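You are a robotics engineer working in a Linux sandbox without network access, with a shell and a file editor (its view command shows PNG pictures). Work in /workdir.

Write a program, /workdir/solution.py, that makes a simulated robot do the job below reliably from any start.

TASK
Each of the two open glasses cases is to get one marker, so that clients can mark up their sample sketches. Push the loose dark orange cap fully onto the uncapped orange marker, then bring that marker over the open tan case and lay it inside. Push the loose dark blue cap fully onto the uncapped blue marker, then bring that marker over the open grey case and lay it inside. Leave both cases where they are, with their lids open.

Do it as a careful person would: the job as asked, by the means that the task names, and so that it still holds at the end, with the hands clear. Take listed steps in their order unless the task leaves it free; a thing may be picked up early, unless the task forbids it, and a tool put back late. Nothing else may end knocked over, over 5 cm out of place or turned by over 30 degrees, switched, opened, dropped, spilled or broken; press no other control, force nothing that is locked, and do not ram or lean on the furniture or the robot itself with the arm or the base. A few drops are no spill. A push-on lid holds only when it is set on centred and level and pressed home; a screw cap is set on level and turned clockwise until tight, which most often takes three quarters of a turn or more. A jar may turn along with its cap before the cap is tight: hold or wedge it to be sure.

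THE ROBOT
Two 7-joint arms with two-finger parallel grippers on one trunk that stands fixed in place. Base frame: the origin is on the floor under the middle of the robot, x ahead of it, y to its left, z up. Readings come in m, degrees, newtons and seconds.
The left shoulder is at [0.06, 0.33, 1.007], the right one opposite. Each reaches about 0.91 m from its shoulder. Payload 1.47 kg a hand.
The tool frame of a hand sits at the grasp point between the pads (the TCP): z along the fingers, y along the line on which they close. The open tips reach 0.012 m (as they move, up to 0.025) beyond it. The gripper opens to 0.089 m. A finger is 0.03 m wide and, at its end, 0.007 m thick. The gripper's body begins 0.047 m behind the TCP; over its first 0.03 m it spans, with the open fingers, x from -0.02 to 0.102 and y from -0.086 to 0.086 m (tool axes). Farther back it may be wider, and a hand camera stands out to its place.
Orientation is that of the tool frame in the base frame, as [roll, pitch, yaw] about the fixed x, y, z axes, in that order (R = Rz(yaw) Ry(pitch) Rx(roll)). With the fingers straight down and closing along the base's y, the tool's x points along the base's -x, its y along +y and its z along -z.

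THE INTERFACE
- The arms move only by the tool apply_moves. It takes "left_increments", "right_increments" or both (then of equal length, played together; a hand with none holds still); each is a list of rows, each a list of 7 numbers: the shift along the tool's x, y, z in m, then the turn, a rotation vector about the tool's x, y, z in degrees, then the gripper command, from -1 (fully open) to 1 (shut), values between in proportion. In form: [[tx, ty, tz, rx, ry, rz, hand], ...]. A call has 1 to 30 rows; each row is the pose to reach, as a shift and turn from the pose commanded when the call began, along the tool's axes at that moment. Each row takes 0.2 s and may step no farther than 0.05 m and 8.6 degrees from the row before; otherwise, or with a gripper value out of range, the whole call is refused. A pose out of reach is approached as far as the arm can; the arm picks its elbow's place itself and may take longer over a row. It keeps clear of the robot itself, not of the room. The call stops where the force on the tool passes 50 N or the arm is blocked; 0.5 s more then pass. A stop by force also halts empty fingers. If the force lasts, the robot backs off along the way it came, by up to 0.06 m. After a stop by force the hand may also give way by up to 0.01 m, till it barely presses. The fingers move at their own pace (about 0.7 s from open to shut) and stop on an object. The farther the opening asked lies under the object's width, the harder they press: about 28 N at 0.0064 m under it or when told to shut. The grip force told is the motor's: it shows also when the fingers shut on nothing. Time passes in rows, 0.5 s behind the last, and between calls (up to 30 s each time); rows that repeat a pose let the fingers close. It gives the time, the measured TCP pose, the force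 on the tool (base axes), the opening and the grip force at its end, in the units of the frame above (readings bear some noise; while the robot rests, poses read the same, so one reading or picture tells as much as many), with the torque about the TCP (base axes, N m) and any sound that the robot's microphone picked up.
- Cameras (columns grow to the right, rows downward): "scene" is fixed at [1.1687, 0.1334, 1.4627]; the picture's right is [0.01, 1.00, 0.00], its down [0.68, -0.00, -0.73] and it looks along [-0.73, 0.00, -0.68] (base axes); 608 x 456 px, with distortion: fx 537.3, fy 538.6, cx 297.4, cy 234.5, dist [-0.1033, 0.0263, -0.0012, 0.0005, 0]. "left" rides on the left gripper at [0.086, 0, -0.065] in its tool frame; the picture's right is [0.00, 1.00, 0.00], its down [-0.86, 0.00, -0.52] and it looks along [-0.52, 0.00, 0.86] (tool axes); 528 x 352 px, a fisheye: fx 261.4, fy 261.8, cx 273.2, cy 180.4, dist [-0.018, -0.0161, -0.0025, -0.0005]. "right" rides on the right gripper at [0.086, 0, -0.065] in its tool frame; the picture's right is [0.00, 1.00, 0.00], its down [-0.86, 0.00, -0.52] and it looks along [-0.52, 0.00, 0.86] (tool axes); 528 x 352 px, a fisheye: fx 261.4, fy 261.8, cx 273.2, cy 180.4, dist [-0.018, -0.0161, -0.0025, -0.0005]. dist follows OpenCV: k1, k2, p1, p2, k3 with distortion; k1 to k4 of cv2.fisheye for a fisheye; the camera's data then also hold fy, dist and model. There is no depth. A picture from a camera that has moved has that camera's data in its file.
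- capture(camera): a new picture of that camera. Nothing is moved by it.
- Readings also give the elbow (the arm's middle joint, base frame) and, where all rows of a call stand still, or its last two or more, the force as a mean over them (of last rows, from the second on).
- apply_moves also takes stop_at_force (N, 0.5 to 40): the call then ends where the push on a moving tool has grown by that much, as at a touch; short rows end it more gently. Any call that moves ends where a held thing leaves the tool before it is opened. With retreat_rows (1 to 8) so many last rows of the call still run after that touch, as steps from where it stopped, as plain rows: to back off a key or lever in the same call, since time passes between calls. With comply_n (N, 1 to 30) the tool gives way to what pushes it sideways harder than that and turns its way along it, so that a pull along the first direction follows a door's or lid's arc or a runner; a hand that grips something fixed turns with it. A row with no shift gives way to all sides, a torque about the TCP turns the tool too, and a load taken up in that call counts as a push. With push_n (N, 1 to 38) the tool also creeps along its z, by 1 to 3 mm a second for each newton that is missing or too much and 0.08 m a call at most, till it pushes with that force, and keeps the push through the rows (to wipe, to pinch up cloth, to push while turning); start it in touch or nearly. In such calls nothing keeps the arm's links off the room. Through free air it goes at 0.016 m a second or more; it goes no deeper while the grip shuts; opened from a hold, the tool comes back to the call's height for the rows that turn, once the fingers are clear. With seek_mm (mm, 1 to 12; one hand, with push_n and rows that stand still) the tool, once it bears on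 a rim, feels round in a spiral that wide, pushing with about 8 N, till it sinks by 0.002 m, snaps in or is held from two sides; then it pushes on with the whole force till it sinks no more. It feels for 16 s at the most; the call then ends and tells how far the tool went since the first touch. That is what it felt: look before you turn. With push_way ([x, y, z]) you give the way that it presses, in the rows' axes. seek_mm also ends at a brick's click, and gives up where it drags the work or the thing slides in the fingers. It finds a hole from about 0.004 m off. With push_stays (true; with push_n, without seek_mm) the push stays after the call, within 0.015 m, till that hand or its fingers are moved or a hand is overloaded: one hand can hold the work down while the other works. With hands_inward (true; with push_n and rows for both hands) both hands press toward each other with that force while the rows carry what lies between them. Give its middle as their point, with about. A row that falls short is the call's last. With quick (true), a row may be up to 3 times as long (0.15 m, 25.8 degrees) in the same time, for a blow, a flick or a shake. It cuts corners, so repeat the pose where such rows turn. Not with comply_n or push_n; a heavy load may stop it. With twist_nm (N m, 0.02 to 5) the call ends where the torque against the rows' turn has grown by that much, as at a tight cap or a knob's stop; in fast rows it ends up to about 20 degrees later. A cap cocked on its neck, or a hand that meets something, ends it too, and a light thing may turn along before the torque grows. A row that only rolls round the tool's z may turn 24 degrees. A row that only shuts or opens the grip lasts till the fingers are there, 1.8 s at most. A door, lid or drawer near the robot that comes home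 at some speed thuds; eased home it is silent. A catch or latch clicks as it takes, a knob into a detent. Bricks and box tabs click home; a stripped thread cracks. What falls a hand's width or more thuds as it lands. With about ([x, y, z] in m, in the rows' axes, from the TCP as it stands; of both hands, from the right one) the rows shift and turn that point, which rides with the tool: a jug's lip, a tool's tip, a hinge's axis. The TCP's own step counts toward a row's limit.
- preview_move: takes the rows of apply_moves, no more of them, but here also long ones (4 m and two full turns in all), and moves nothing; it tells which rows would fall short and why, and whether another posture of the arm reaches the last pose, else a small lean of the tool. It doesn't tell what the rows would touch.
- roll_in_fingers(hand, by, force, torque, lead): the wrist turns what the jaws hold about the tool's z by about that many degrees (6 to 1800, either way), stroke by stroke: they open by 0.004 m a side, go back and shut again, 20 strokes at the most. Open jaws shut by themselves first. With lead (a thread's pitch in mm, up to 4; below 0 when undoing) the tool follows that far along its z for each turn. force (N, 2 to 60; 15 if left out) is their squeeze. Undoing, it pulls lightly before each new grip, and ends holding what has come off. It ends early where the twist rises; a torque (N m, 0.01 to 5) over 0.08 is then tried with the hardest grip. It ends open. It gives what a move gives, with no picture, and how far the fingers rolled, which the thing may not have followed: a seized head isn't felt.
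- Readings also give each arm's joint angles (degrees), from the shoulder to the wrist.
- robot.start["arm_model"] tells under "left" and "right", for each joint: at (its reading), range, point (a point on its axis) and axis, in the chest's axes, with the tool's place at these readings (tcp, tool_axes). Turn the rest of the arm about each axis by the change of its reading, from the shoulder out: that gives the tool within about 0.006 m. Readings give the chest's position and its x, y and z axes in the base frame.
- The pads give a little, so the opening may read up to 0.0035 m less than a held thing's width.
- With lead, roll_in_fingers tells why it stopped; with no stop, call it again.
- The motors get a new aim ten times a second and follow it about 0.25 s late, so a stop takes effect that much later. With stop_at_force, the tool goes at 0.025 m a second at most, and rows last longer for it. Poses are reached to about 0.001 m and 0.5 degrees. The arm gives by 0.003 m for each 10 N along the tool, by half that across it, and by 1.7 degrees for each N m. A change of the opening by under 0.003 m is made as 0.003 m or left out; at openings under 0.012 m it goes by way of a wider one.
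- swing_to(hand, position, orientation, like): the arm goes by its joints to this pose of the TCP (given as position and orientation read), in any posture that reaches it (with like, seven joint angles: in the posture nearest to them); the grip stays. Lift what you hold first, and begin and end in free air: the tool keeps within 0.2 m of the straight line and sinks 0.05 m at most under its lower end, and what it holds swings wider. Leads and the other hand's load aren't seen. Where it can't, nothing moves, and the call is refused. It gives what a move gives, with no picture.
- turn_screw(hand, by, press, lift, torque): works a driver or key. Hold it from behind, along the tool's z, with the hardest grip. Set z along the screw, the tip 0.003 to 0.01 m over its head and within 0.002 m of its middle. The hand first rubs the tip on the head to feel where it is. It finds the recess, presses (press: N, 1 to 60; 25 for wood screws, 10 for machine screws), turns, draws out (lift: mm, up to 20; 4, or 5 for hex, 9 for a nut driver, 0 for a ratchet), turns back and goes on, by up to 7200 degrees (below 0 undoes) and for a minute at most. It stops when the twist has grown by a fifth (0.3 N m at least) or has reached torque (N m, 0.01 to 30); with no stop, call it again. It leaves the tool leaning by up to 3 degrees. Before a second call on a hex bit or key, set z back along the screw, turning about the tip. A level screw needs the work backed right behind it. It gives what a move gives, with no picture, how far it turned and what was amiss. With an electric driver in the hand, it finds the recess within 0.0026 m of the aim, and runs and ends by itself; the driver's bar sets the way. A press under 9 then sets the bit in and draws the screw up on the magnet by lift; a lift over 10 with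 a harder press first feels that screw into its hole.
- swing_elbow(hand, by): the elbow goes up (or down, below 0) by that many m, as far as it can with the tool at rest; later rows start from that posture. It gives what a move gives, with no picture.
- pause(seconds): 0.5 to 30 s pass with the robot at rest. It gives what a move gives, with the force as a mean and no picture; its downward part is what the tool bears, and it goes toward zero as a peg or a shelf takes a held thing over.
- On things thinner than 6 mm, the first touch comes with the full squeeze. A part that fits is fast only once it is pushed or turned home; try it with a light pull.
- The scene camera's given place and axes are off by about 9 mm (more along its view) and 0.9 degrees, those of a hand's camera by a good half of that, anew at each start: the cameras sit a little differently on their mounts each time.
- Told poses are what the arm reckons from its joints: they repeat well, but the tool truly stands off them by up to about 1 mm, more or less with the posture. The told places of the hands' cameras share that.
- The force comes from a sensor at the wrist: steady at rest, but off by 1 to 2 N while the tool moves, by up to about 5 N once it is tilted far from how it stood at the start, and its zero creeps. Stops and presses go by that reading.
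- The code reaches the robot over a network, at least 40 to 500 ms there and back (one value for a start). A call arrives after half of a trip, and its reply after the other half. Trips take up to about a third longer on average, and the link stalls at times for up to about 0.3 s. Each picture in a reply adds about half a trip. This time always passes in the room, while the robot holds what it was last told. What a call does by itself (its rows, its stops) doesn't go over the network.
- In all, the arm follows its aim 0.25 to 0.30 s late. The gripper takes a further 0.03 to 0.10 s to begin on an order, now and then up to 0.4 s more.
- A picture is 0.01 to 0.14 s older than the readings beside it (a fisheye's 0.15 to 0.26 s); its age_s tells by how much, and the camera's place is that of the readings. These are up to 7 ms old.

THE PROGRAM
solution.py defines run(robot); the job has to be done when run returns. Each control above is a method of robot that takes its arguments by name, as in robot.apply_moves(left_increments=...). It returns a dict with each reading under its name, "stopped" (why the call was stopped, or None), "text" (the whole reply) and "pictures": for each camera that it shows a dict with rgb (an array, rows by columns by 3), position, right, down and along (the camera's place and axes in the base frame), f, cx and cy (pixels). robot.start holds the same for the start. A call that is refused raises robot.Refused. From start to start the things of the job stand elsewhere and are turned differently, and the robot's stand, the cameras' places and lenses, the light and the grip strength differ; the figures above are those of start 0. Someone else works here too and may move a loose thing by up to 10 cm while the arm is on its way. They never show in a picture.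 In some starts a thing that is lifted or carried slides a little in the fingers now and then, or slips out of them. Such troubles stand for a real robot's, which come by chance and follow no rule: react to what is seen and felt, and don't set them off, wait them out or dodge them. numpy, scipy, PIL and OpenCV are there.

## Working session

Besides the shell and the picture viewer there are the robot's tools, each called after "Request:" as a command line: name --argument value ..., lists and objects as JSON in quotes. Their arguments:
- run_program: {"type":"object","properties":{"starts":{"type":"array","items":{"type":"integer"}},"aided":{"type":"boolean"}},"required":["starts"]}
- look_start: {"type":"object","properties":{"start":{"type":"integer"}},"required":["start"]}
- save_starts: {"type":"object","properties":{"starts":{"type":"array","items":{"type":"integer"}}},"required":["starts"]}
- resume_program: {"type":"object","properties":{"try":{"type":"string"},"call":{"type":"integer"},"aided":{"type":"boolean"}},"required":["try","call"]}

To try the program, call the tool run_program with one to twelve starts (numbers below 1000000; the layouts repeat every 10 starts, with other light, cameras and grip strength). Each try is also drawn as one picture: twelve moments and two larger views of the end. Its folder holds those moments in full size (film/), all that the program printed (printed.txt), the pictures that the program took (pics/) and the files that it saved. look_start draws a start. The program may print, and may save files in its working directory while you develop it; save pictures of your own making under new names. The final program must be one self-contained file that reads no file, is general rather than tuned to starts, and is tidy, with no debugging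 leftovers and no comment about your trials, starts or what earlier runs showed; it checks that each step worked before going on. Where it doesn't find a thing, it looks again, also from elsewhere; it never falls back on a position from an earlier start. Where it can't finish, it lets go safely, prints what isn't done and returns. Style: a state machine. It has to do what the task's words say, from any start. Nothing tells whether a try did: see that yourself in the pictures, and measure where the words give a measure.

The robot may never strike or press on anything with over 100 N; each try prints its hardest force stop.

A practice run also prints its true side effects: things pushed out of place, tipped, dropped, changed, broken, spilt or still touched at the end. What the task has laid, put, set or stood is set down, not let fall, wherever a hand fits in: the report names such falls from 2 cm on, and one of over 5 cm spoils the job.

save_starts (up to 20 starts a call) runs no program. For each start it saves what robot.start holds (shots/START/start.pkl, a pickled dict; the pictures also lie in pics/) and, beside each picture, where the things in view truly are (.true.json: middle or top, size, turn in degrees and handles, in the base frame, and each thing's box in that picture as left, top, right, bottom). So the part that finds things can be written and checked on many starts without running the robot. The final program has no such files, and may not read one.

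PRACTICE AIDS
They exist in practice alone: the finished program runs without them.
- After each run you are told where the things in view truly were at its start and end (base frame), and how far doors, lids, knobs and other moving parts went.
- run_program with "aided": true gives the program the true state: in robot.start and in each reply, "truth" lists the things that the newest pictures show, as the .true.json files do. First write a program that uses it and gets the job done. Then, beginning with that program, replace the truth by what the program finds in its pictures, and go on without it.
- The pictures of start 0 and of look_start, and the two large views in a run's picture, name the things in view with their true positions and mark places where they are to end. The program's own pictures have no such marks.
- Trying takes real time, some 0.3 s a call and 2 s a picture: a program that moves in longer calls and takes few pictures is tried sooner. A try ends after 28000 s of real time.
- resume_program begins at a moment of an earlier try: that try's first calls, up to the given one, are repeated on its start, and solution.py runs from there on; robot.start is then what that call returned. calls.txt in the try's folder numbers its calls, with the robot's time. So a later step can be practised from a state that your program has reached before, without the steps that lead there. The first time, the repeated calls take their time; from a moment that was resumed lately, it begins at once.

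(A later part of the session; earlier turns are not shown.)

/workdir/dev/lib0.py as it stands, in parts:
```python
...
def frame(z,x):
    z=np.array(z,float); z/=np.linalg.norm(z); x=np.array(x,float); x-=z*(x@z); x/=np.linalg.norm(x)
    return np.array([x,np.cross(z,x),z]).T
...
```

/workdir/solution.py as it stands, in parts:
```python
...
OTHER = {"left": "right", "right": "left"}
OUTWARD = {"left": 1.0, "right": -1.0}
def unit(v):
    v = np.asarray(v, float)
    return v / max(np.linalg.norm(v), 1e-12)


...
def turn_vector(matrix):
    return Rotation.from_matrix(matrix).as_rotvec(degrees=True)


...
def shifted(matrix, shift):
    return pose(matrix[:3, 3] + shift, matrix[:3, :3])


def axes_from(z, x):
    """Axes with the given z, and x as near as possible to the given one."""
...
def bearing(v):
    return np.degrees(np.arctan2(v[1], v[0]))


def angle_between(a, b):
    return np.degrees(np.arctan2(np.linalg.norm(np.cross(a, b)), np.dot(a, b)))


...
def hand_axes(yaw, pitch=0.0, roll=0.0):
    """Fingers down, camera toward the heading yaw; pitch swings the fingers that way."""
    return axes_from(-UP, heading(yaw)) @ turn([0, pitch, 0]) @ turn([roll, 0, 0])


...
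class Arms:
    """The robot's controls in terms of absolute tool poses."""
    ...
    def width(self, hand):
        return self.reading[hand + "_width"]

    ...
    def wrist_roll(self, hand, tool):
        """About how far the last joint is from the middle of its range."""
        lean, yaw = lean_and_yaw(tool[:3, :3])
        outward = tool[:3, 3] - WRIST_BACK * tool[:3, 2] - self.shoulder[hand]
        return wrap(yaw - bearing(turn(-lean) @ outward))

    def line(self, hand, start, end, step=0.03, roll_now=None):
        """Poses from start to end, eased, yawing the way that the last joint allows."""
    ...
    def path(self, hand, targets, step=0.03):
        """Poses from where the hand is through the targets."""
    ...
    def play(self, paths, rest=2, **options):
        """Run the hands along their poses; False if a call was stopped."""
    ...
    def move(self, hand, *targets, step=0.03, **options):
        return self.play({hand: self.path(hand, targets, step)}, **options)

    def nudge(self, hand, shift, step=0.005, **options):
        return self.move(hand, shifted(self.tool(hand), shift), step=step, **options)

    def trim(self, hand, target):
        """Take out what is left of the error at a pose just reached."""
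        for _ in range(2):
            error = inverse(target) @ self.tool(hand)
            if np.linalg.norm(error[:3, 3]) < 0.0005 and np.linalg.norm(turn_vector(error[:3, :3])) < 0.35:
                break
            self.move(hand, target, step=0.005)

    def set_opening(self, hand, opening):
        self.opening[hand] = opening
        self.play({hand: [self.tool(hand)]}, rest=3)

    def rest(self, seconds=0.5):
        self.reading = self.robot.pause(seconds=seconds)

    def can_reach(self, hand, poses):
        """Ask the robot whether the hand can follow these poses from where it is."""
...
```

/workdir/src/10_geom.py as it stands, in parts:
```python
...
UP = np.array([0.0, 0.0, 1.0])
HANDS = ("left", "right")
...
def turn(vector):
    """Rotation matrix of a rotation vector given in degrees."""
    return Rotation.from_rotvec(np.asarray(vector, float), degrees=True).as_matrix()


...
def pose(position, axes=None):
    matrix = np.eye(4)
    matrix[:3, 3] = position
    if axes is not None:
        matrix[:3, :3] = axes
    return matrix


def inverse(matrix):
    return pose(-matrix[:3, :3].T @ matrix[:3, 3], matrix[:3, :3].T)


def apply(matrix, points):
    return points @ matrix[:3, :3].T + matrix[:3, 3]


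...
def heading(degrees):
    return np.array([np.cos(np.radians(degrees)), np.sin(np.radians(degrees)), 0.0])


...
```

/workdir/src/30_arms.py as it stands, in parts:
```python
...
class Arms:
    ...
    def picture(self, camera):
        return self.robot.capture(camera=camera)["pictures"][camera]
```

```bash
cd /workdir; cat > src/00_head.py <<'E'
"""Cap the orange and the blue marker and lay each one in its glasses case.

A state machine. The hand cameras calibrate themselves on the table's grain, find
the things by colour and fit their outlines. One hand takes the cap, the other the
marker; they are lined up by eye, pushed together till the cap snaps home, and the
marker is tilted into its case. Every state checks its result and picks the next.
"""

import itertools
from dataclasses import dataclass, replace
from functools import lru_cache

import cv2
import numpy as np
from scipy.spatial.transform import Rotation

JOBS = (("orange", "tan"), ("blue", "grey"))

# Sizes in metres. Profiles are (distance along the axis, radius).
RADIUS = 0.0076
MARKER_LENGTH, SHOULDER, CAP_LENGTH = 0.150, 0.119, 0.039
BAND = (0.0355, 0.050)
BARREL = ((0.0, 0.0064), (BAND[0], RADIUS), (SHOULDER, RADIUS))
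NIB = ((SHOULDER, 0.0052), (0.136, 0.0052), (0.142, 0.0028), (MARKER_LENGTH, 0.0014))
CAP = ((0.0, RADIUS), (CAP_LENGTH, 0.0062))
LENGTH = {"marker": MARKER_LENGTH, "cap": CAP_LENGTH, "capped": SHOULDER + CAP_LENGTH}

CASE_INNER, CASE_OUTER = (0.080, 0.035), (0.0835, 0.0385)
CASE_FLOOR, CASE_RIM, CASE_CORNER = 0.002, 0.022, 0.012
LID_ANGLE, LID_DEPTH = 100.0, 0.022

FULL_OPENING, FINGER_HALF, FINGER_THICK = 0.0887, 0.015, 0.007
WRIST_BACK, WRIST_ASIDE = 0.247, 0.076
MAX_STRETCH, MAX_WRIST_ROLL = 0.635, 150.0


E
cat > src/20_shapes.py <<'E'
# ---------------------------------------------------------------- shapes

@dataclass
class Box:
    frame: np.ndarray
    half: np.ndarray

    @staticmethod
    def spanning(x, y, z):
        ends = np.sort([x, y, z], axis=1)
        return Box(pose(ends.mean(1)), np.diff(ends, axis=1)[:, 0] / 2)

    def moved(self, matrix):
        return Box(matrix @ self.frame, self.half)

    def distance(self, points):
        over = abs((points - self.frame[:3, 3]) @ self.frame[:3, :3]) - self.half
        return np.linalg.norm(np.maximum(over, 0), axis=-1) + np.minimum(over.max(-1), 0)

    def surface(self, spacing):
        ticks = [np.linspace(-h, h, int(np.ceil(2 * h / spacing)) + 1) for h in self.half]
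        grid = np.stack(np.meshgrid(*ticks, indexing="ij"), -1).reshape(-1, 3)
        return apply(self.frame, grid[(abs(grid) > self.half - 1e-9).any(1)])

    def hides(self, eye, points, margin=0.0):
        """Which of the points lie behind the box, seen from the eye."""
        start = (eye - self.frame[:3, 3]) @ self.frame[:3, :3]
        way = (points - eye) @ self.frame[:3, :3] + 1e-12
        a, b = (-self.half - margin - start) / way, (self.half + margin - start) / way
        enter, leave = np.minimum(a, b).max(-1), np.maximum(a, b).min(-1)
        return (enter < leave) & (enter < 1) & (enter > 0)


def clearance(points, boxes):
    """Least distance of the points from the boxes, told up to 5 cm."""
    low, high, least = points.min(0), points.max(0), 0.05
    for box in boxes:
        centre, extent = box.frame[:3, 3], abs(box.frame[:3, :3]) @ box.half + least
        if (centre + extent > low).all() and (centre - extent < high).all():
            near = points[(abs(points - centre) < extent).all(1)]
            if len(near):
                least = min(least, box.distance(near).min())
    return least


def fingertip(opening):
    """How far the fingertips reach beyond the TCP."""
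    return float(np.interp(opening, (0.0, 0.015, 0.03, 0.05, 0.07, FULL_OPENING),
                           (0.0243, 0.0253, 0.025, 0.0228, 0.0186, 0.0121)))


def finger_boxes(opening):
    inner, tip = opening / 2, fingertip(opening)
    steps = ((FINGER_HALF, 0.0, FINGER_THICK, 0.0, 0.060),
             (0.011, 0.004, 0.014, 0.007, 0.060),
             (0.017, 0.004, 0.024, 0.040, 0.075))
    return [Box.spanning((-x, x), (side * (inner + y0), side * (inner + y1)), (tip - z0, tip - z1))
            for side in (1, -1) for x, y0, y1, z0, z1 in steps]


def hand_boxes(opening):
    """The hand in its tool frame: fingers, links, body, wrist and camera."""
    links = 0.043 + opening / 2
    return finger_boxes(opening) + [
        Box.spanning((-0.014, 0.014), (-links, links), (-0.090, fingertip(opening) - 0.062)),
        Box.spanning((-0.024, 0.024), (-0.045, 0.045), (-0.077, -0.047)),
        Box.spanning((-0.055, 0.040), (-0.053, 0.053), (-0.150, -0.077)),
        Box.spanning((-0.048, 0.048), (-0.048, 0.048), (-0.290, -0.150)),
        Box.spanning((0.068, 0.106), (-0.018, 0.018), (-0.095, -0.050)),
        Box.spanning((0.030, 0.085), (-0.010, 0.010), (-0.150, -0.085))]


@lru_cache(maxsize=None)
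def hand_points(millimetres):
    return np.vstack([box.surface(0.006 if box.half.min() < 0.012 else 0.012)
                      for box in hand_boxes(millimetres / 1000)])


@dataclass
class Part:
    """A marker, a cap or a capped marker. The frame's z runs from the rear or the mouth."""
    kind: str
    colour: str
    frame: np.ndarray

    @property
    def axis(self):
        return self.frame[:3, 2]

    @property
    def length(self):
        return LENGTH[self.kind]

    @property
    def middle(self):
        return self.at(self.length / 2)

    @property
    def upright(self):
        return abs(self.axis[2]) > 0.9

    def at(self, station):
        return self.frame[:3, 3] + np.multiply.outer(station, self.axis)

    def moved(self, matrix):
        return replace(self, frame=matrix @ self.frame)

    def profile(self):
        if self.kind == "cap":
            return np.array(CAP)
        front = NIB if self.kind == "marker" else [(SHOULDER + s, r) for s, r in CAP]
        return np.array([*BARREL, *front])

    def boxes(self):
        side = (-RADIUS * 0.9, RADIUS * 0.9)
        return [Box.spanning(side, side, (0, self.length)).moved(self.frame)]

    def points(self):
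        stations = np.linspace(0, self.length, int(self.length / 0.005) + 1)
        radii = np.interp(stations, *self.profile().T)
        ring = np.array([heading(a) for a in range(0, 360, 45)])
        return apply(self.frame, (radii[:, None, None] * ring + np.outer(stations, UP)[:, None]).reshape(-1, 3))


@dataclass
class Case:
    """An open case. Its frame lies on the table: x along it, y toward the lid."""
    colour: str
    frame: np.ndarray

    @property
    def middle(self):
        return self.frame[:3, 3]

    @property
    def lid_frame(self):
        """The lid's own frame: that of the tray, mirrored in the rim and swung open."""
        hinge = np.array([0, CASE_OUTER[1], CASE_RIM])
        swing = pose(hinge, turn([-LID_ANGLE, 0, 0])) @ pose(-hinge)
        return self.frame @ swing @ pose([0, 0, CASE_RIM])

    def moved(self, matrix):
        return replace(self, frame=matrix @ self.frame)

    def lid_box(self):
        a, b = CASE_OUTER
        return Box.spanning((-a, a), (-b, b), (0, LID_DEPTH)).moved(self.lid_frame)

    def side_walls(self):
        (a, b), height = CASE_OUTER, (0, CASE_RIM)
        return [Box.spanning((-a, a), (k * CASE_INNER[1], k * b), height).moved(self.frame) for k in (1, -1)]

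    def end_walls(self):
        (a, b), height = CASE_OUTER, (0, CASE_RIM)
        return [Box.spanning((k * CASE_INNER[0], k * a), (-b, b), height).moved(self.frame) for k in (1, -1)]

    def boxes(self):
        return [self.lid_box()] + self.side_walls() + self.end_walls()

    def covers(self, point, margin=0.0):
        return bool((abs(apply(inverse(self.frame), point)[:2]) < np.add(CASE_INNER, margin)).all())


E
cat > src/40_view.py <<'E'
# ---------------------------------------------------------------- pictures

class View:
    """A hand camera's picture, with the camera's pose and the hands that block it."""

    def __init__(self, picture, hand, blockers):
        self.hand, self.blockers, self.rgb = hand, blockers, picture["rgb"]
        self.focal = np.array([picture["f"], picture["fy"]])
        self.centre = np.array([picture["cx"], picture["cy"]])
        self.bend = np.asarray(picture["dist"], float)
        left, _, right = np.linalg.svd(np.array([picture[k] for k in ("right", "down", "along")]).T)
        self.told = pose(picture["position"], left @ right)
        self.frame = self.told

    @property
    def eye(self):
        return self.frame[:3, 3]

    def correct(self, mount):
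        self.frame = self.told @ pose(mount[:3], Rotation.from_rotvec(mount[3:6]).as_matrix())
        return self

    def project(self, points):
        local = (points - self.eye) @ self.frame[:3, :3]
        off = np.hypot(local[..., 0], local[..., 1]) + 1e-12
        angle = np.minimum(np.arctan2(off, local[..., 2]), 1.3)
        bent = angle * np.polyval([*self.bend[3::-1], 1.0], angle * angle)
        return self.centre + self.focal * local[..., :2] * (bent / off)[..., None]

    def inside(self, pixels, border=2):
        size = np.array(self.rgb.shape[1::-1])
        lit = np.linalg.norm((pixels - self.centre) / self.focal, axis=-1) < 0.98
        return lit & ((pixels >= border) & (pixels < size - 1 - border)).all(-1)

    def shows(self, points, boxes=(), margin=0.001):
        seen = self.inside(self.project(points))
        for box in (*self.blockers, *boxes):
            seen &= ~box.hides(self.eye, points, margin)
        return seen

    def sample(self, image, pixels):
        pixels = np.asarray(pixels, np.float32)
        return cv2.remap(image, pixels[..., 0], pixels[..., 1], cv2.INTER_LINEAR,
                         borderMode=cv2.BORDER_REPLICATE)


E
cat > dev/util.py <<'E'
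import glob,pickle,sys,time,os
exec(''.join(open(f).read() for f in sorted(glob.glob('/workdir/src/*.py'))))
np.set_printoptions(precision=4, suppress=True, linewidth=200)
def mkview(l):
    bl=[b.moved(l['T'][h]) for h in HANDS for b in (finger_boxes(l['w'][h]) if h==l['cam'] else hand_boxes(l['w'][h]))]
    return View(l['pic'],l['cam'],bl)
def canvas(v,k=2): return np.ascontiguousarray(cv2.resize(v.rgb[...,::-1],None,fx=k,fy=k,interpolation=cv2.INTER_CUBIC))
def dots(im,v,P,k=2,col=(0,255,0),px=False):
    for u in (P if px else v.project(P)):
        cv2.circle(im,tuple(int(round(x)) for x in (u+0.5)*k-0.5),0 if k<2 else 1,col,-1)
def wire(im,v,b,k=2,col=(0,255,0)):
    C=np.array(list(itertools.product((-1,1),repeat=3)))
    for i in range(8):
        for j in range(i):
            if abs(C[i]-C[j]).sum()==2:
                P=apply(b.frame,np.linspace(C[i],C[j],12)*b.half)
                cv2.polylines(im,[((v.project(P)+0.5)*k*16).astype(np.int32)],False,col,1,cv2.LINE_AA,4)
def tcase(truth,col,z=0.75):
    t=[x for x in truth if x['name']==col+' case']
    if not t: return None
    t=t[0]; return Case(col,pose([*t['top'][:2],z],turn([0,0,t['yaw']])))
def grid(ims,n):
    ims=list(ims)
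    while len(ims)%n: ims.append(np.zeros_like(ims[0]))
    return np.vstack([np.hstack(ims[i:i+n]) for i in range(0,len(ims),n)])
E
cat > dev/t1.py <<'E'
exec(open('dev/util.py').read())
L=pickle.load(open('runs/003_start0/log.pkl','rb')); L4=pickle.load(open('runs/004_start0/log.pkl','rb'))
d=np.load('dev/d0.npy')
out=[]
v=mkview(L[7]); im=canvas(v,3)
for b in hand_boxes(0.0152): wire(im,v,b.moved(L[7]['T']['left']),3)
out.append(im[200:904,:1056])
v=mkview(L[4]).correct(d); im=canvas(v,3)
for b in finger_boxes(0.0405): wire(im,v,b.moved(L[4]['T']['left']),3)
out.append(im[352:,264:1320])
v=mkview(L4[3]).correct(d); im=canvas(v,3); c=tcase(L4[3]['truth'],'tan')
for b in c.boxes(): wire(im,v,b,3)
out.append(im[50:754,100:1156])
L2=pickle.load(open('runs/002_start0/log.pkl','rb'))
v=mkview(L2[0]).correct(d); im=canvas(v,4); c=tcase(L2[0]['truth'],'grey')
for b in c.boxes(): wire(im,v,b,4)
a=im[200:904,:528].copy()
for b in tcase(L2[0]['truth'],'tan').boxes(): wire(im,v,b,4)
out.append(np.hstack([a,im[350:1054,-528:]]))
cv2.imwrite('dev/a.png',cv2.resize(grid(out,2),None,fx=0.8,fy=0.8,interpolation=cv2.INTER_AREA))
E
python3 dev/t1.py
```

```text
(no output)
```

View /workdir/dev/a.png

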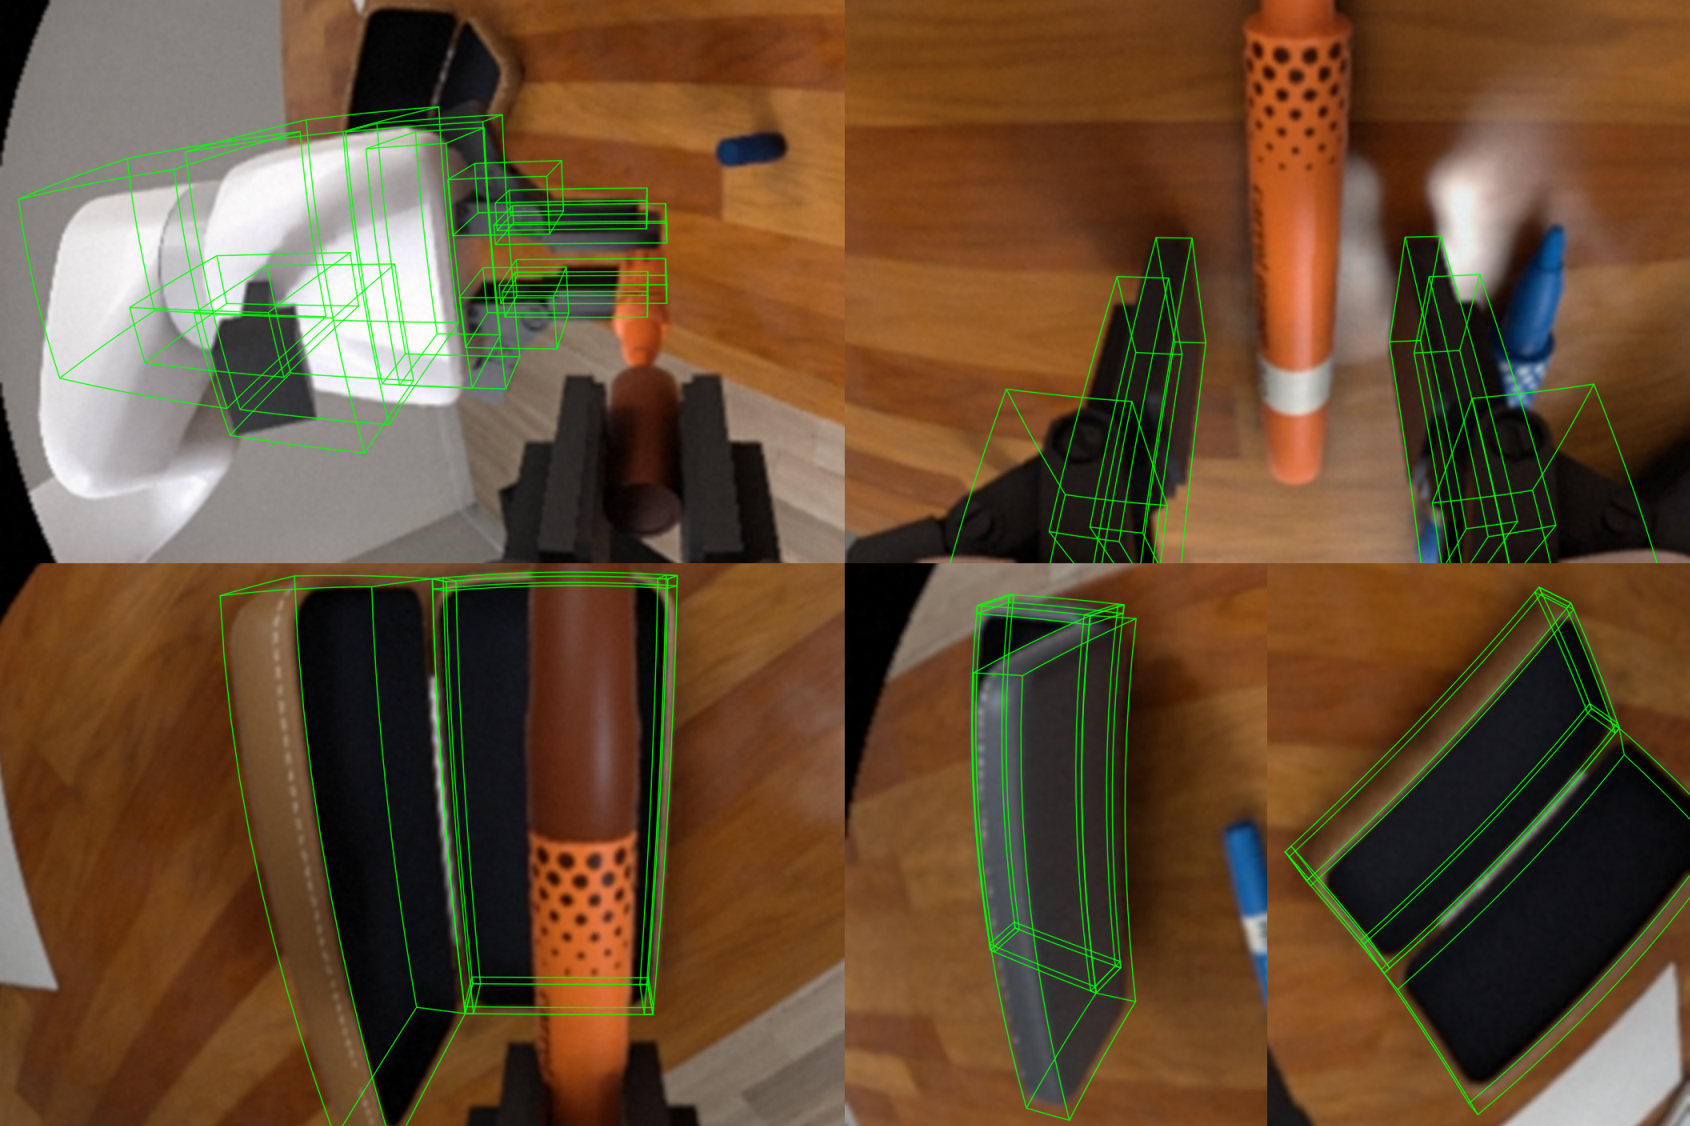

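```bash
cd /workdir; sed -i 's/Box.spanning((-0.024, 0.024), (-0.045, 0.045), (-0.077, -0.047))/Box.spanning((-0.024, 0.024), (-0.050, 0.050), (-0.077, -0.047))/' src/20_shapes.py
cat > src/60_plan.py <<'E'
# ---------------------------------------------------------------- planning

class World:
    """What is believed to be where. Held parts are given in their hand's tool frame."""

    def __init__(self):
        self.table = None
        self.centre = None
        self.cases = {}
        self.loose = {}
        self.held = {hand: None for hand in HANDS}

    @staticmethod
    def key(part):
        return part.colour, "cap" if part.kind == "cap" else "marker"

    def holder(self, key):
        return next((hand for hand, part in self.held.items() if part and self.key(part) == key), None)

    def part(self, key):
        hand = self.holder(key)
        return self.held[hand] if hand else self.loose.get(key)

    def floor(self, point):
        return self.table + CASE_FLOOR * any(case.covers(point) for case in self.cases.values())


@dataclass
class Grasp:
    opening: float
    hover: np.ndarray
    pose: np.ndarray
    lift: list


@dataclass
class Laying:
    hover: np.ndarray
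    steps: list
    leave: np.ndarray


class Planner:
    """Chooses poses and routes that are within reach and clear of everything known."""

    def __init__(self, arms, world):
        self.arms, self.world = arms, world

    def obstacles(self, hand=None, skip=None):
        boxes = [box for case in self.world.cases.values() for box in case.boxes()]
        boxes += [box for key, part in self.world.loose.items() if key != skip for box in part.boxes()]
        if hand:
            boxes += self.occupied(OTHER[hand], self.arms.tool(OTHER[hand]))
        return boxes

    def occupied(self, hand, tool):
        load = self.world.held[hand]
        boxes = hand_boxes(self.arms.width(hand)) + (load.boxes() if load else [])
        return [box.moved(tool) for box in boxes]

    def body(self, opening, load=None):
        points = hand_points(2 * round(opening * 500))
        return np.vstack([points, load.points()]) if load else points

    def room(self, points, poses, boxes, table=True):
        """Least clearance of the tool-fixed points along the poses."""
        least = np.inf
        for tool in poses:
            placed = apply(tool, points)
            least = min(least, clearance(placed, boxes))
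            if table:
                least = min(least, placed[:, 2].min() - self.world.table)
            if least < 0:
                break
        return least

    def effort(self, hand, tool):
        """A cost that grows toward the limits of the arm; infinite beyond them."""
        stretch, roll = self.arms.stretch(hand, tool), abs(self.arms.wrist_roll(hand, tool))
        if not 0.24 < stretch < MAX_STRETCH or roll > MAX_WRIST_ROLL:
            return np.inf
        return max(stretch - 0.60, 0) / 0.02 + max(0.33 - stretch, 0) / 0.05 + max(roll - 105, 0) / 30

    def route(self, hand, target):
        """The lowest clear way to the target, or None."""
        here, boxes = self.arms.tool(hand), self.obstacles(hand)
        points = self.body(self.arms.width(hand), self.world.held[hand])
        wanted = max(min(0.02, 0.8 * self.room(points, [here, target], boxes)), 0.0)
        ways = [[target]]
        for height in self.world.table + np.arange(0.07, 0.32, 0.025):
            if height > min(here[2, 3], target[2, 3]):
                up, over = (shifted(p, UP * max(height - p[2, 3], 0)) for p in (here, target))
                ways.append([up, over, target])
        refusals = 0
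        for way in ways:
            if self.room(points, self.arms.path(hand, way, step=0.012), boxes) >= wanted:
                if self.arms.can_reach(hand, self.arms.path(hand, way)):
                    return way
                refusals += 1
                if refusals == 3:
                    break
        return None

    def grips(self, hand, part):
        """Ways to pinch the part, as (cost, opening, tool pose)."""
        openings = ((0.038, 0.0), (0.028, 0.7), (0.022, 2.5))
        if part.upright:
            ahead = bearing(part.middle - self.arms.shoulder[hand])
            for aside, pitch, (opening, cost) in itertools.product(
                    range(-120, 121, 30), (0, 10, 20, 30, 40), openings):
                axes = hand_axes(ahead + aside, pitch)
                bare = 0.012 + FINGER_HALF * np.sin(np.radians(pitch))
                tips = part.at(bare if part.axis[2] > 0 else CAP_LENGTH - bare)
                yield (cost + abs(aside) / 90 + pitch / 20, opening,
                       pose(tips - axes[:, 2] * fingertip(2 * RADIUS), axes))
            return
        best, stations, front = {"cap": (0.027, (0.027,), -1),
                                 "marker": (0.07, np.arange(0.02, 0.081, 0.01), 1),
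                                 "capped": (0.07, np.arange(0.02, 0.131, 0.01), 1)}[part.kind]
        floor = self.world.floor(part.middle)
        for station, side, pitch, roll, (opening, cost) in itertools.product(
                stations, (1, -1), (0, 7, -7, 14, -14, 21, -21, 30, -30), (0, 6, -6, 12, -12), openings):
            axes = hand_axes(bearing(side * part.axis), pitch, roll)
            lowest = (FINGER_HALF * abs(axes[2, 0]) + (opening / 2 + FINGER_THICK) * abs(axes[2, 1]))
            point = part.at(station)
            overlap = min((point[2] - floor - 0.0012 - lowest) / -axes[2, 2], 0.008)
            if overlap + FINGER_HALF * abs(axes[2, 0]) > 0.0025 and overlap > -0.002:
                cost += abs(station - best) / 0.02 + 2.0 * (side != front) + abs(pitch) / 10 + abs(roll) / 4
                yield cost, opening, pose(point - axes[:, 2] * (fingertip(2 * RADIUS) - overlap), axes)

    def grasps(self, hand, part):
        """Clear grasps of a loose part, the best first."""
        boxes = self.obstacles(skip=World.key(part))
        options = [(cost + self.effort(hand, tool), opening, tool) for cost, opening, tool in self.grips(hand, part)]
        options = sorted((o for o in options if o[0] < np.inf), key=lambda o: o[0])
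        for wanted, dearest in ((0.009, 4.5), (0.005, 9.0), (0.0015, np.inf)):
            for cost, opening, tool in options:
                if cost > dearest:
                    break
                points = self.body(opening)
                if self.room(points, [tool], boxes, table=False) < wanted:
                    continue
                if apply(tool, points[points[:, 2] < -0.04])[:, 2].min() < self.world.table + 0.008:
                    continue
                hover = self.way_out(hand, tool, points, boxes, wanted, (0.0,))
                loaded = self.body(2 * RADIUS, part.moved(inverse(tool)))
                lift = hover and self.way_out(hand, tool, loaded, boxes, wanted, (0.0, 0.015, -0.015))
                if lift:
                    yield Grasp(opening, hover[-1], tool, lift)

    def way_out(self, hand, tool, points, boxes, wanted, sidesteps):
        """A short clear way up from a pose at the table."""
        wanted = min(wanted, self.room(points, [tool], boxes, table=False) - 0.0005)
        back = -tool[:3, 2] * 0.045
        for sidestep, rise, slant in itertools.product(sidesteps, (back, UP * 0.045), (0.0, 0.015, -0.015)):
            first = shifted(tool, tool[:3, 1] * sidestep + UP * 0.008 * bool(sidestep))
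            last = shifted(first, rise + tool[:3, 1] * slant)
            if slant and not sidestep and len(sidesteps) == 1:
                continue
            poses = self.arms.line(hand, tool, first, 0.008) + self.arms.line(hand, first, last, 0.008)
            if self.effort(hand, last) < np.inf and self.room(points, poses, boxes, table=False) >= wanted:
                return [first, last]
        return None

    def holding(self, hand, frame, spin):
        """The tool pose that puts the held part at this frame, spun about its axis."""
        load = self.world.held[hand]
        grip = pose(load.frame[:3, 3], axes_from(load.axis, np.cross([0, 1, 0], load.axis)))
        return frame @ pose([0, 0, 0], turn([0, 0, spin])) @ inverse(grip)

    def meetings(self, marker_hand):
        """Pairs of tool poses, the marker's and the cap's, with the nib at the cap's mouth."""
        cap_hand, boxes = OTHER[marker_hand], self.obstacles()
        spot = np.array([min(self.world.centre[0], 0.58), self.world.centre[1], self.world.table + 0.14])

        def stances(hand, frame):
            found = []
            for spin in range(0, 360, 15):
                tool = self.holding(hand, frame, spin)
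                lean = angle_between(tool[:3, 2], -UP)
                if lean < 66:
                    away = tool[:3, 2] @ unit((spot - self.arms.shoulder[hand]) * [1, 1, 0])
                    cost = (lean / 50) ** 4 + 6 * max(away - 0.4, 0) + 4 * max(OUTWARD[hand] * tool[1, 2] + 0.5, 0)
                    found.append((cost + self.effort(hand, tool), tool))
            return [f for f in found if f[0] < np.inf]

        pairs = []
        for azimuth, rise in itertools.product(range(0, 360, 30), (-15, 0, 15, 30, 40, 50, 60)):
            axis = heading(azimuth) * np.cos(np.radians(rise)) + UP * np.sin(np.radians(rise))
            axes = axes_from(axis, UP)
            for (a, marker), (b, cap) in itertools.product(
                    stances(marker_hand, pose(spot - axis * MARKER_LENGTH, axes)), stances(cap_hand, pose(spot, axes))):
                pairs.append((a + b + 2 * abs(marker[:3, 1] @ cap[:3, 1]), axis, marker, cap))
        bare = self.body(2 * RADIUS)
        loaded = {hand: self.body(2 * RADIUS, self.world.held[hand]) for hand in HANDS}
        shifts = [np.array([x, y, z]) for z in (-0.02, 0.0, 0.025, 0.05, 0.08)
                  for x, y in ((0, 0), (0, 0.04), (0, -0.04), (-0.04, 0), (0.04, 0))]
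        for _, axis, marker, cap in sorted(pairs, key=lambda p: p[0])[:150]:
            stroke = [shifted(cap, axis * d) for d in (-0.036, -0.015, 0.01, 0.04)]
            if self.room(bare, stroke, [box.moved(marker) for box in hand_boxes(2 * RADIUS)], table=False) < 0.008:
                continue
            for shift in shifts:
                tools = {marker_hand: [shifted(marker, shift)], cap_hand: [shifted(p, shift) for p in stroke]}
                if all(self.effort(hand, tools[hand][-1]) < np.inf
                       and self.room(loaded[hand], tools[hand], boxes) > 0.02 for hand in HANDS):
                    yield shifted(marker, shift), shifted(cap, shift), axis
                    break

    def layings(self, hand, case, start=None):
        """Ways to tilt the held marker into the case: one end down to its wall, then level."""
        load, options = self.world.held[hand], []
        for way, aside, spin in itertools.product((1, -1), (0.008, 0.013, 0.003, 0.017), range(0, 360, 5)):
            axis = case.frame[:3, 0] * way
            middle = apply(case.frame, np.array([0, -aside, CASE_FLOOR + RADIUS]))
            tool = self.holding(hand, pose(middle - axis * load.length / 2, axes_from(axis, UP)), spin)
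            lean = np.degrees(np.arcsin(tool[:3, 2] @ case.frame[:3, 1]))
            if tool[2, 2] < -0.7 and -3 < lean < 17:
                cost = abs(aside - 0.008) / 0.008 + abs(lean - 5) / 6 + self.effort(hand, tool)
                if start is not None:
                    cost += np.linalg.norm(turn_vector(start[:3, :3].T @ tool[:3, :3])) / 60
                options.append((cost, axis, middle, tool))
        boxes, fingers = self.obstacles(), self.body(RELEASE_OPENING)
        gripping, marker = self.body(2 * RADIUS), load.points()
        for wanted in (0.006, 0.002):
            for cost, axis, middle, tool in sorted(options, key=lambda o: o[0]):
                if cost == np.inf:
                    break
                lift = UP * max(self.world.table + CASE_FLOOR + 0.001 - apply(tool, fingers)[:, 2].min(), 0.0005)
                middle, tool = middle + lift, shifted(tool, lift)
                for end in (-1, 1):
                    low = middle + end * axis * load.length / 2
                    tilt = pose(low, turn(np.cross(UP, axis) * end * 9)) @ pose(-low)
                    wall = end * axis * (CASE_INNER[0] - load.length / 2)
                    hover = shifted(tool, UP * 0.055 - case.frame[:3, 1] * 0.004)
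                    steps = [shifted(tilt @ tool, -end * axis * 0.005 + UP * 0.03),
                             shifted(tilt @ tool, -end * axis * 0.005 + UP * 0.005),
                             shifted(tilt @ tool, wall + UP * 0.005),
                             shifted(tool, wall * 0.8 + UP * 0.003), shifted(tool, wall * 0.5)]
                    leave = shifted(steps[-1], UP * 0.06 - case.frame[:3, 1] * 0.004)
                    if (all(self.effort(hand, p) < np.inf for p in (hover, *steps))
                            and self.room(gripping, [hover, *steps], boxes, table=False) > wanted
                            and self.room(marker, [hover, *steps], [case.lid_box()], table=False) > wanted
                            and self.room(fingers, self.arms.line(hand, steps[-1], leave, 0.015), boxes, False) > wanted):
                        yield Laying(hover, steps, leave)
                        break

    def resting_places(self, hand):
        """Tool poses that set the held part down on free table which both hands reach."""
        load, boxes, options = self.world.held[hand], self.obstacles(), []
        standing = load.kind == "cap" and abs(load.axis[2]) > 0.7
        for x, y in itertools.product(np.arange(-0.06, 0.061, 0.02), np.arange(-0.12, 0.121, 0.02)):
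            middle = np.array([min(self.world.centre[0], 0.62) + x, y, self.world.table])
            if standing:
                frames = [pose(middle, np.eye(3)) if load.axis[2] < 0
                          else pose(middle + UP * CAP_LENGTH, turn([180, 0, 0]))]
            else:
                frames = [pose(middle + UP * RADIUS - heading(a) * load.length / 2, axes_from(heading(a), UP))
                          for a in range(0, 360, 45)]
            for frame in frames:
                free = clearance(replace(load, frame=frame).points(), boxes)
                if free > 0.018 and not any(case.covers(middle) for case in self.world.cases.values()):
                    tools = [self.holding(hand, frame, spin) for spin in range(0, 360, 45)]
                    for tool in tools if standing else [min(tools, key=lambda t: t[2, 2])]:
                        cost = np.hypot(x, y) / 0.08 - free / 0.02 + self.effort(hand, tool)
                        options.append((cost + abs(self.arms.wrist_roll(OTHER[hand], tool)) / 90, tool))
        points = self.body(RELEASE_OPENING)
        for cost, tool in sorted(options, key=lambda o: o[0]):
            if cost < np.inf and self.room(points, [tool, shifted(tool, UP * 0.04)], boxes, table=False) > 0.01:
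                yield tool


E
cat > src/70_machine.py <<'E'
# ---------------------------------------------------------------- the job

class Machine:
    """Each state is a method that does one step, checks it and returns the next state."""

    def __init__(self, robot):
        self.arms, self.world = Arms(robot), World()
        self.eyes = Eyes(self.arms, self.world)
        self.planner = Planner(self.arms, self.world)
        self.done, self.skipped, self.laid = [], [], set()
        self.visits = Counter()
        self.task = None

    def run(self):
        state = self.survey
        while state:
            self.visits[self.job, state.__name__] += 1
            if self.visits[self.job, state.__name__] > VISITS.get(state.__name__, np.inf):
                state = self.give_up
            state = self.step(state)

    def step(self, state):
        try:
            return state()
        except self.arms.robot.Refused as refusal:
            print("A call was refused:", refusal)
            self.arms.rest()
            return None if state == self.finish else self.decide

    # ---- the job in hand

    @property
    def job(self):
        return next((job for job in JOBS if job not in self.done + self.skipped), None)

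    @property
    def case(self):
        return self.world.cases.get(self.job[1])

    @property
    def marker_hand(self):
        return min(HANDS, key=lambda hand: np.linalg.norm(self.case.middle - self.arms.shoulder[hand]))

    def missing(self):
        """Names of the things that the job needs and whose place isn't known."""
        colour, case = self.job
        marker = self.world.part((colour, "marker"))
        names = [] if marker else [colour + " marker"]
        if not (marker and marker.kind == "capped") and not self.world.part((colour, "cap")):
            names.append(colour + " cap")
        return names + ([] if self.case else [case + " case"])

    # ---- moves that several states use

    def travel(self, hand, target):
        for _ in range(2):
            way = self.planner.route(hand, target)
            if way is None:
                return False
            if not self.arms.move(hand, *way) and not self.grips_hold():
                return False
            if np.linalg.norm(self.arms.tool(hand)[:3, 3] - target[:3, 3]) < 0.004:
                return self.grips_hold()
        return False

    def grips_hold(self):
        """False, with the belief put right, if a held thing has left the fingers."""
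        lost = [hand for hand in HANDS if self.world.held[hand] and self.arms.width(hand) < LEAST_GRIP]
        for hand in lost:
            print(f"The {self.world.held[hand].colour} {self.world.held[hand].kind} slipped out of the {hand} hand.")
            self.world.held[hand] = None
            self.arms.rest(2.0)
        return not lost

    def park(self, hand):
        """Get the hand out of the other's way, over bare table if it holds something."""
        here, load = self.arms.tool(hand), self.world.held[hand]
        if OUTWARD[hand] * here[1, 3] > 0.28 and here[2, 3] > self.world.table + 0.12:
            return True
        spots = [np.array([x, OUTWARD[hand] * y, self.world.table + 0.16])
                 for y in (0.32, 0.40, 0.48) for x in self.world.centre[0] + np.array([-0.03, 0.05, -0.1, 0.12])]
        spots.sort(key=lambda spot: bool(load) and any(c.covers(spot, 0.05) for c in self.world.cases.values()))
        for spot in spots:
            target = pose(spot, hand_axes(0))
            if self.planner.effort(hand, target) < 1 and self.travel(hand, target):
                return True
            if load and not self.world.held[hand]:
                break
        return False

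    def let_go(self, hand, opening):
        part = self.world.held[hand].moved(self.arms.tool(hand))
        self.arms.set_opening(hand, opening)
        self.world.held[hand], self.world.loose[World.key(part)] = None, part

    def lookouts(self, around=None):
        """Hands and poses from which to look over the table, first around a given point."""
        spots = [] if around is None else [(around[0], around[1], 0.17), (around[0], around[1], 0.27)]
        x = self.world.centre[0]
        spots += [(x + dx, y, 0.25) for dx in (-0.03, 0.12) for y in (0.0, 0.18, -0.18, 0.40, -0.40)]
        for x, y, height in spots:
            spot = np.array([x, y, self.world.table + height])
            for hand in sorted(HANDS, key=lambda h: (bool(self.world.held[h]), -OUTWARD[h] * y)):
                ahead = bearing(spot - self.arms.shoulder[hand])
                targets = [pose(spot - heading(ahead) * back, hand_axes(ahead, pitch))
                           for back, pitch in ((0.04, 20), (0.08, 30), (0.14, 35))]
                target = next((t for t in targets if self.planner.effort(hand, t) < 1.5), None)
                if target is not None:
                    yield hand, target
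                    break

    def look_from(self, hand, target):
        if self.park(OTHER[hand]) and self.travel(hand, target):
            if not self.world.held[hand] and self.arms.width(hand) < 0.06:
                self.arms.set_opening(hand, FULL_OPENING)
            self.eyes.update([self.eyes.look(hand)])
            return True
        return False

    # ---- states

    def survey(self):
        """Look over the table with both hands; calibrate the cameras and find the things."""
        views = [self.eyes.view(hand, self.arms.robot.start["pictures"][hand]) for hand in HANDS]
        level = min(self.arms.tool(hand)[2, 3] for hand in HANDS)
        for x, y, z, yaw, pitch in SURVEY_POSES:
            paths = {hand: self.arms.path(hand, [pose([x, y * OUTWARD[hand], z], hand_axes(yaw * OUTWARD[hand], pitch))])
                     for hand in HANDS}
            self.arms.play(paths, rest=3)
            views += [self.eyes.look(hand) for hand in HANDS]
        self.eyes.calibrate(views)
        self.eyes.update(views)
        middles = [part.middle for part in self.world.loose.values()]
        self.world.centre = np.mean(middles or [self.arms.tool(hand)[:3, 3] for hand in HANDS], axis=0)
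        return self.decide

    def decide(self):
        """Pick the next step from what is held and what lies where."""
        self.grips_hold()
        if self.job is None:
            return self.finish
        if self.missing():
            return self.search
        colour, marker_hand = self.job[0], self.marker_hand
        roles = {(colour, "marker"): marker_hand}
        if self.world.part((colour, "marker")).kind != "capped":
            roles = {(colour, "cap"): OTHER[marker_hand], **roles}
        for hand, part in self.world.held.items():
            if part and roles.get(World.key(part)) != hand:
                self.task = hand
                return self.set_down
        loose = [(hand, key) for key, hand in roles.items() if not self.world.holder(key)]
        for hand, key in loose:
            if next(self.planner.grasps(hand, self.world.loose[key]), None) is None:
                helper = OTHER[hand]
                self.task = helper if self.world.held[helper] else (helper, key)
                return self.set_down if self.world.held[helper] else self.take
        if loose:
            self.task = loose[0]
            return self.take
        return self.line_up if len(roles) == 2 else self.lay

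    def search(self):
        """Look again, from more places, for whatever the job lacks."""
        for hand, target in self.lookouts(self.eyes.last_seen(self.missing()[0])):
            self.look_from(hand, target)
            if not self.missing():
                break
        return self.decide

    def take(self):
        """Hover over a loose part, look again, pinch it and lift it."""
        hand, key = self.task
        if not self.park(OTHER[hand]):
            return self.decide
        grasp = None
        for _ in range(4):
            believed = self.world.loose[key]
            for grasp in itertools.islice(self.planner.grasps(hand, believed), 0, 40, 4):
                if self.arms.opening[hand] != grasp.opening:
                    self.arms.set_opening(hand, grasp.opening)
                if self.travel(hand, grasp.hover):
                    break
            else:
                return self.decide
            self.eyes.update([self.eyes.look(hand)])
            if key not in self.world.loose:
                return self.decide
            if separation(believed, self.world.loose[key]) < 0.003:
                break
        else:
            return self.decide
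        part = self.world.loose[key]
        target = displacement(believed, part) @ grasp.pose
        self.arms.move(hand, shifted(grasp.hover, target[:3, 3] - grasp.pose[:3, 3]))
        arrived = self.arms.move(hand, target, step=0.005, stop_at_force=7)
        if arrived or np.linalg.norm(self.arms.tool(hand)[:3, 3] - target[:3, 3]) < 0.0025:
            if arrived:
                self.arms.trim(hand, target)
            else:
                self.arms.nudge(hand, UP * 0.0008)
            self.eyes.update([self.eyes.look(hand)])
            if key in self.world.loose and separation(part, self.world.loose[key]) < 0.004:
                self.arms.set_opening(hand, 0.0)
                if LEAST_GRIP < self.arms.width(hand) < 2 * RADIUS + 0.003:
                    self.world.held[hand] = centred(self.world.loose.pop(key).moved(inverse(self.arms.tool(hand))))
                    self.laid.discard(key[0])
                    carry = self.arms.tool(hand) @ inverse(grasp.pose)
                    self.arms.move(hand, *(carry @ p for p in grasp.lift), step=0.012)
                    return self.decide
                print(f"The {hand} hand missed the {key[0]} {key[1]}.")
                self.arms.set_opening(hand, grasp.opening)
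        self.arms.move(hand, grasp.hover, step=0.012)
        self.eyes.update([self.eyes.look(hand)])
        return self.decide

    def set_down(self):
        """Put a held part on free table, where either hand can take it."""
        hand = self.task
        self.park(OTHER[hand])
        if not self.world.held[hand]:
            return self.decide
        self.eyes.check_grips([hand])
        for tool in itertools.islice(self.planner.resting_places(hand), 8):
            if self.travel(hand, shifted(tool, UP * 0.03)):
                self.arms.move(hand, shifted(tool, -UP * 0.001), step=0.004, stop_at_force=5)
                if self.grips_hold():
                    self.let_go(hand, RELEASE_OPENING)
                    self.arms.nudge(hand, UP * 0.06, step=0.012)
                    self.eyes.update([self.eyes.look(hand)])
                break
            if not self.world.held[hand]:
                break
        return self.decide

    def line_up(self):
        """Bring the cap in front of the marker's nib."""
        marker_hand, cap_hand = self.marker_hand, OTHER[self.marker_hand]
        self.eyes.check_grips(HANDS)
        for marker, cap, axis in itertools.islice(self.planner.meetings(marker_hand), 6):
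            if self.park(cap_hand) and self.travel(marker_hand, marker) and self.travel(cap_hand, shifted(cap, axis * 0.04)):
                return self.slip_on
            if not all(self.world.held.values()):
                break
        return self.decide

    def slip_on(self):
        """Centre the cap by eye and slide it over the neck, feeling for its rim."""
        joint = Joint(self.arms, self.world, self.marker_hand)
        self.eyes.check_grips(HANDS)
        joint.go(-0.012)
        for offset in PROBES:
            for _ in range(3):
                if not self.grips_hold():
                    return self.decide
                joint.zero()
                self.eyes.check_grips(HANDS, together=True)
                error = joint.misfit(-0.003)
                joint.go(-0.003)
                if error < 0.0012:
                    break
            joint.go(-0.003, offset)
            for depth in (0.004, 0.014, 0.025):
                joint.go(depth, offset, trim=depth < 0.005)
                if not self.grips_hold() or joint.push() > 1.6:
                    break
            else:
                return self.press_home
            joint.back_off()
        joint.go(-0.04)
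        return self.decide

    def press_home(self):
        """Press till the cap snaps on, try it with a light pull, and let go of it."""
        joint = Joint(self.arms, self.world, self.marker_hand)
        joint.zero()
        seated = joint.press() and self.grips_hold() and joint.resists_pull()
        if not seated:
            joint.back_off()
            joint.go(-0.04)
            return self.decide
        marker_hand, cap_hand = self.marker_hand, OTHER[self.marker_hand]
        self.world.held[marker_hand] = replace(self.world.held[marker_hand], kind="capped")
        self.world.held[cap_hand] = None
        self.arms.set_opening(cap_hand, 0.034)
        self.arms.nudge(cap_hand, -0.06 * self.arms.tool(cap_hand)[:3, 2], step=0.015)
        self.park(cap_hand)
        return self.decide

    def lay(self):
        """Bring the capped marker over its case, look, and lay it inside."""
        hand, colour = self.marker_hand, self.job[0]
        if not self.park(OTHER[hand]) or not self.world.held[hand]:
            return self.decide
        self.eyes.check_grips([hand])
        start = None
        for _ in range(4):
            believed, load = self.case, self.world.held[hand]
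            for laying in itertools.islice(self.planner.layings(hand, believed, start), 0, 24, 3):
                if self.travel(hand, laying.hover):
                    break
                if not self.world.held[hand]:
                    return self.decide
            else:
                self.task = hand
                return self.set_down
            self.eyes.check_grips([hand])
            self.eyes.update([self.eyes.look(hand)])
            if not self.case:
                return self.decide
            start = self.arms.tool(hand)
            if separation(believed, self.case) < 0.004 and separation(load, self.world.held[hand]) < 0.004:
                break
        laying = next(self.planner.layings(hand, self.case, start), None)
        if laying is None or not self.travel(hand, laying.steps[0]):
            return self.decide
        self.arms.move(hand, *laying.steps[1:], step=0.004, stop_at_force=6)
        if not self.grips_hold():
            return self.decide
        if self.arms.tool(hand)[2, 3] > laying.steps[-1][2, 3] + 0.004:
            self.arms.move(hand, laying.hover, step=0.01)
            return self.decide
        self.let_go(hand, RELEASE_OPENING)
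        self.laid.add(colour)
        self.arms.move(hand, laying.leave, step=0.012)
        return self.confirm

    def confirm(self):
        """See that the capped marker lies on the floor of its case."""
        colour = self.job[0]
        self.eyes.update([self.eyes.look(self.marker_hand)])
        if self.missing():
            self.search()
        marker = self.world.loose.get((colour, "marker"))
        if marker and self.case and marker.kind == "capped" and lies_in(marker, self.case):
            self.done.append(self.job)
        return self.decide

    def give_up(self):
        """Leave this job, with nothing in the hands."""
        for hand in HANDS:
            if self.world.held[hand]:
                self.task = hand
                self.set_down()
        if self.job is None:
            return self.finish
        self.skipped.append(self.job)
        return self.decide

    def finish(self):
        for hand in HANDS:
            self.park(hand)
        for colour, case in JOBS:
            if (colour, case) not in self.done:
                print(f"Not done: the {colour} marker does not lie capped in the {case} case.")
        if len(self.done) == len(JOBS):
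            print("Both markers are capped and lie in their cases.")
        return None


def run(robot):
    Machine(robot).run()
E
cat > src/65_joint.py <<'E'
class Joint:
    """Moves the held cap along the held marker and feels the force between them."""

    def __init__(self, arms, world, marker_hand):
        self.arms, self.world = arms, world
        self.marker_hand, self.cap_hand = marker_hand, OTHER[marker_hand]
        self.bias = np.zeros(3)

    def parts(self):
        return [self.world.held[hand].moved(self.arms.tool(hand)) for hand in (self.marker_hand, self.cap_hand)]

    @property
    def whole(self):
        return all(self.world.held.values())

    def force(self):
        """The force on the cap: the mean of what the two wrists feel."""
        self.arms.rest()
        return (self.arms.force(self.cap_hand) - self.arms.force(self.marker_hand)) / 2 - self.bias

    def zero(self):
        self.bias = self.bias + self.force()

    def push(self):
        return self.force() @ self.parts()[0].axis

    def depth(self):
        marker, cap = self.parts()
        return (marker.at(MARKER_LENGTH) - cap.at(0.0)) @ marker.axis

    def aim(self, depth, offset=(0.0, 0.0)):
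        """The cap hand's pose for the nib to be this deep in the cap."""
        marker, cap = self.parts()
        across = axes_from(marker.axis, self.arms.tool(self.marker_hand)[:3, 1])[:, :2]
        swing = turn(unit(np.cross(cap.axis, marker.axis)) * angle_between(cap.axis, marker.axis))
        mouth = marker.at(MARKER_LENGTH - depth) + across @ offset
        return pose(mouth, swing) @ pose(-cap.at(0.0)) @ self.arms.tool(self.cap_hand)

    def misfit(self, depth):
        marker, cap = self.parts()
        return np.linalg.norm(cap.at(0.0) - marker.at(MARKER_LENGTH - depth))

    def go(self, depth, offset=(0.0, 0.0), trim=True):
        if self.whole:
            self.arms.move(self.cap_hand, self.aim(depth, offset), step=0.004)
        if self.whole and trim:
            marker, cap = self.parts()
            target = self.aim(depth, offset)
            error = apply(target, self.world.held[self.cap_hand].at(0.0)) - cap.at(0.0)
            error -= marker.axis * (error @ marker.axis)
            if np.linalg.norm(error) > 0.0004:
                self.arms.nudge(self.cap_hand, error)

    def back_off(self):
        if self.whole:
            self.relax()
            self.arms.nudge(self.cap_hand, self.parts()[0].axis * (self.depth() + 0.004))

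    def relax(self):
        for _ in range(5):
            force = self.force()
            if np.linalg.norm(force) < 0.8:
                break
            self.arms.nudge(self.cap_hand, force / STIFFNESS)

    def press(self):
        """Press harder step by step; True once the cap snaps or has borne the most force."""
        axis = self.parts()[0].axis
        for _ in range(24):
            self.arms.nudge(self.cap_hand, -axis * 0.004, step=0.002)
            if min(self.arms.width(hand) for hand in HANDS) < LEAST_GRIP:
                return False
            snapped = "snap" in self.arms.reading.get("heard", "")
            if self.push() > MOST_PUSH or snapped:
                return True
        return True

    def resists_pull(self):
        axis = self.parts()[0].axis
        self.relax()
        start = self.depth()
        for _ in range(4):
            self.arms.nudge(self.cap_hand, axis * 0.002)
            if self.push() < -2.0:
                self.relax()
                return True
            if start - self.depth() > 0.003:
                break
        return False


E
cat >> src/20_shapes.py <<'E'
def displacement(before, after):
    """The least motion that takes one believed pose of a thing to another."""
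    if isinstance(before, Case):
        return after.frame @ inverse(before.frame)
    swing = turn(unit(np.cross(before.axis, after.axis)) * angle_between(before.axis, after.axis))
    return pose(after.middle, swing) @ pose(-before.middle)


def separation(before, after):
    """How far the ends of a thing are apart in two believed poses."""
    ends = np.outer((-1, 1), [CASE_INNER[0], 0, 0]) if isinstance(before, Case) else np.outer((0, before.length), UP)
    return np.linalg.norm(apply(before.frame, ends) - apply(after.frame, ends), axis=1).max()


def centred(part):
    """A part, in tool axes, as the closing pads leave it: midway between them."""
    flat = np.array([1.0, 0.0, 1.0])
    axis = unit(part.axis * flat)
    return replace(part, frame=pose(part.middle * flat - axis * part.length / 2, axes_from(axis, [0, 1, 0])))


def lies_in(part, case):
    ends = part.at(np.array([0.0, part.length]))
    low = ends[:, 2].max() < case.middle[2] + CASE_FLOOR + RADIUS + 0.007
    return low and all(case.covers(end, 0.003) for end in ends)


E
python3 - <<'E'
p='/workdir/src/00_head.py'; s=open(p).read()
s=s.replace("import itertools\n","import itertools\nfrom collections import Counter\n")
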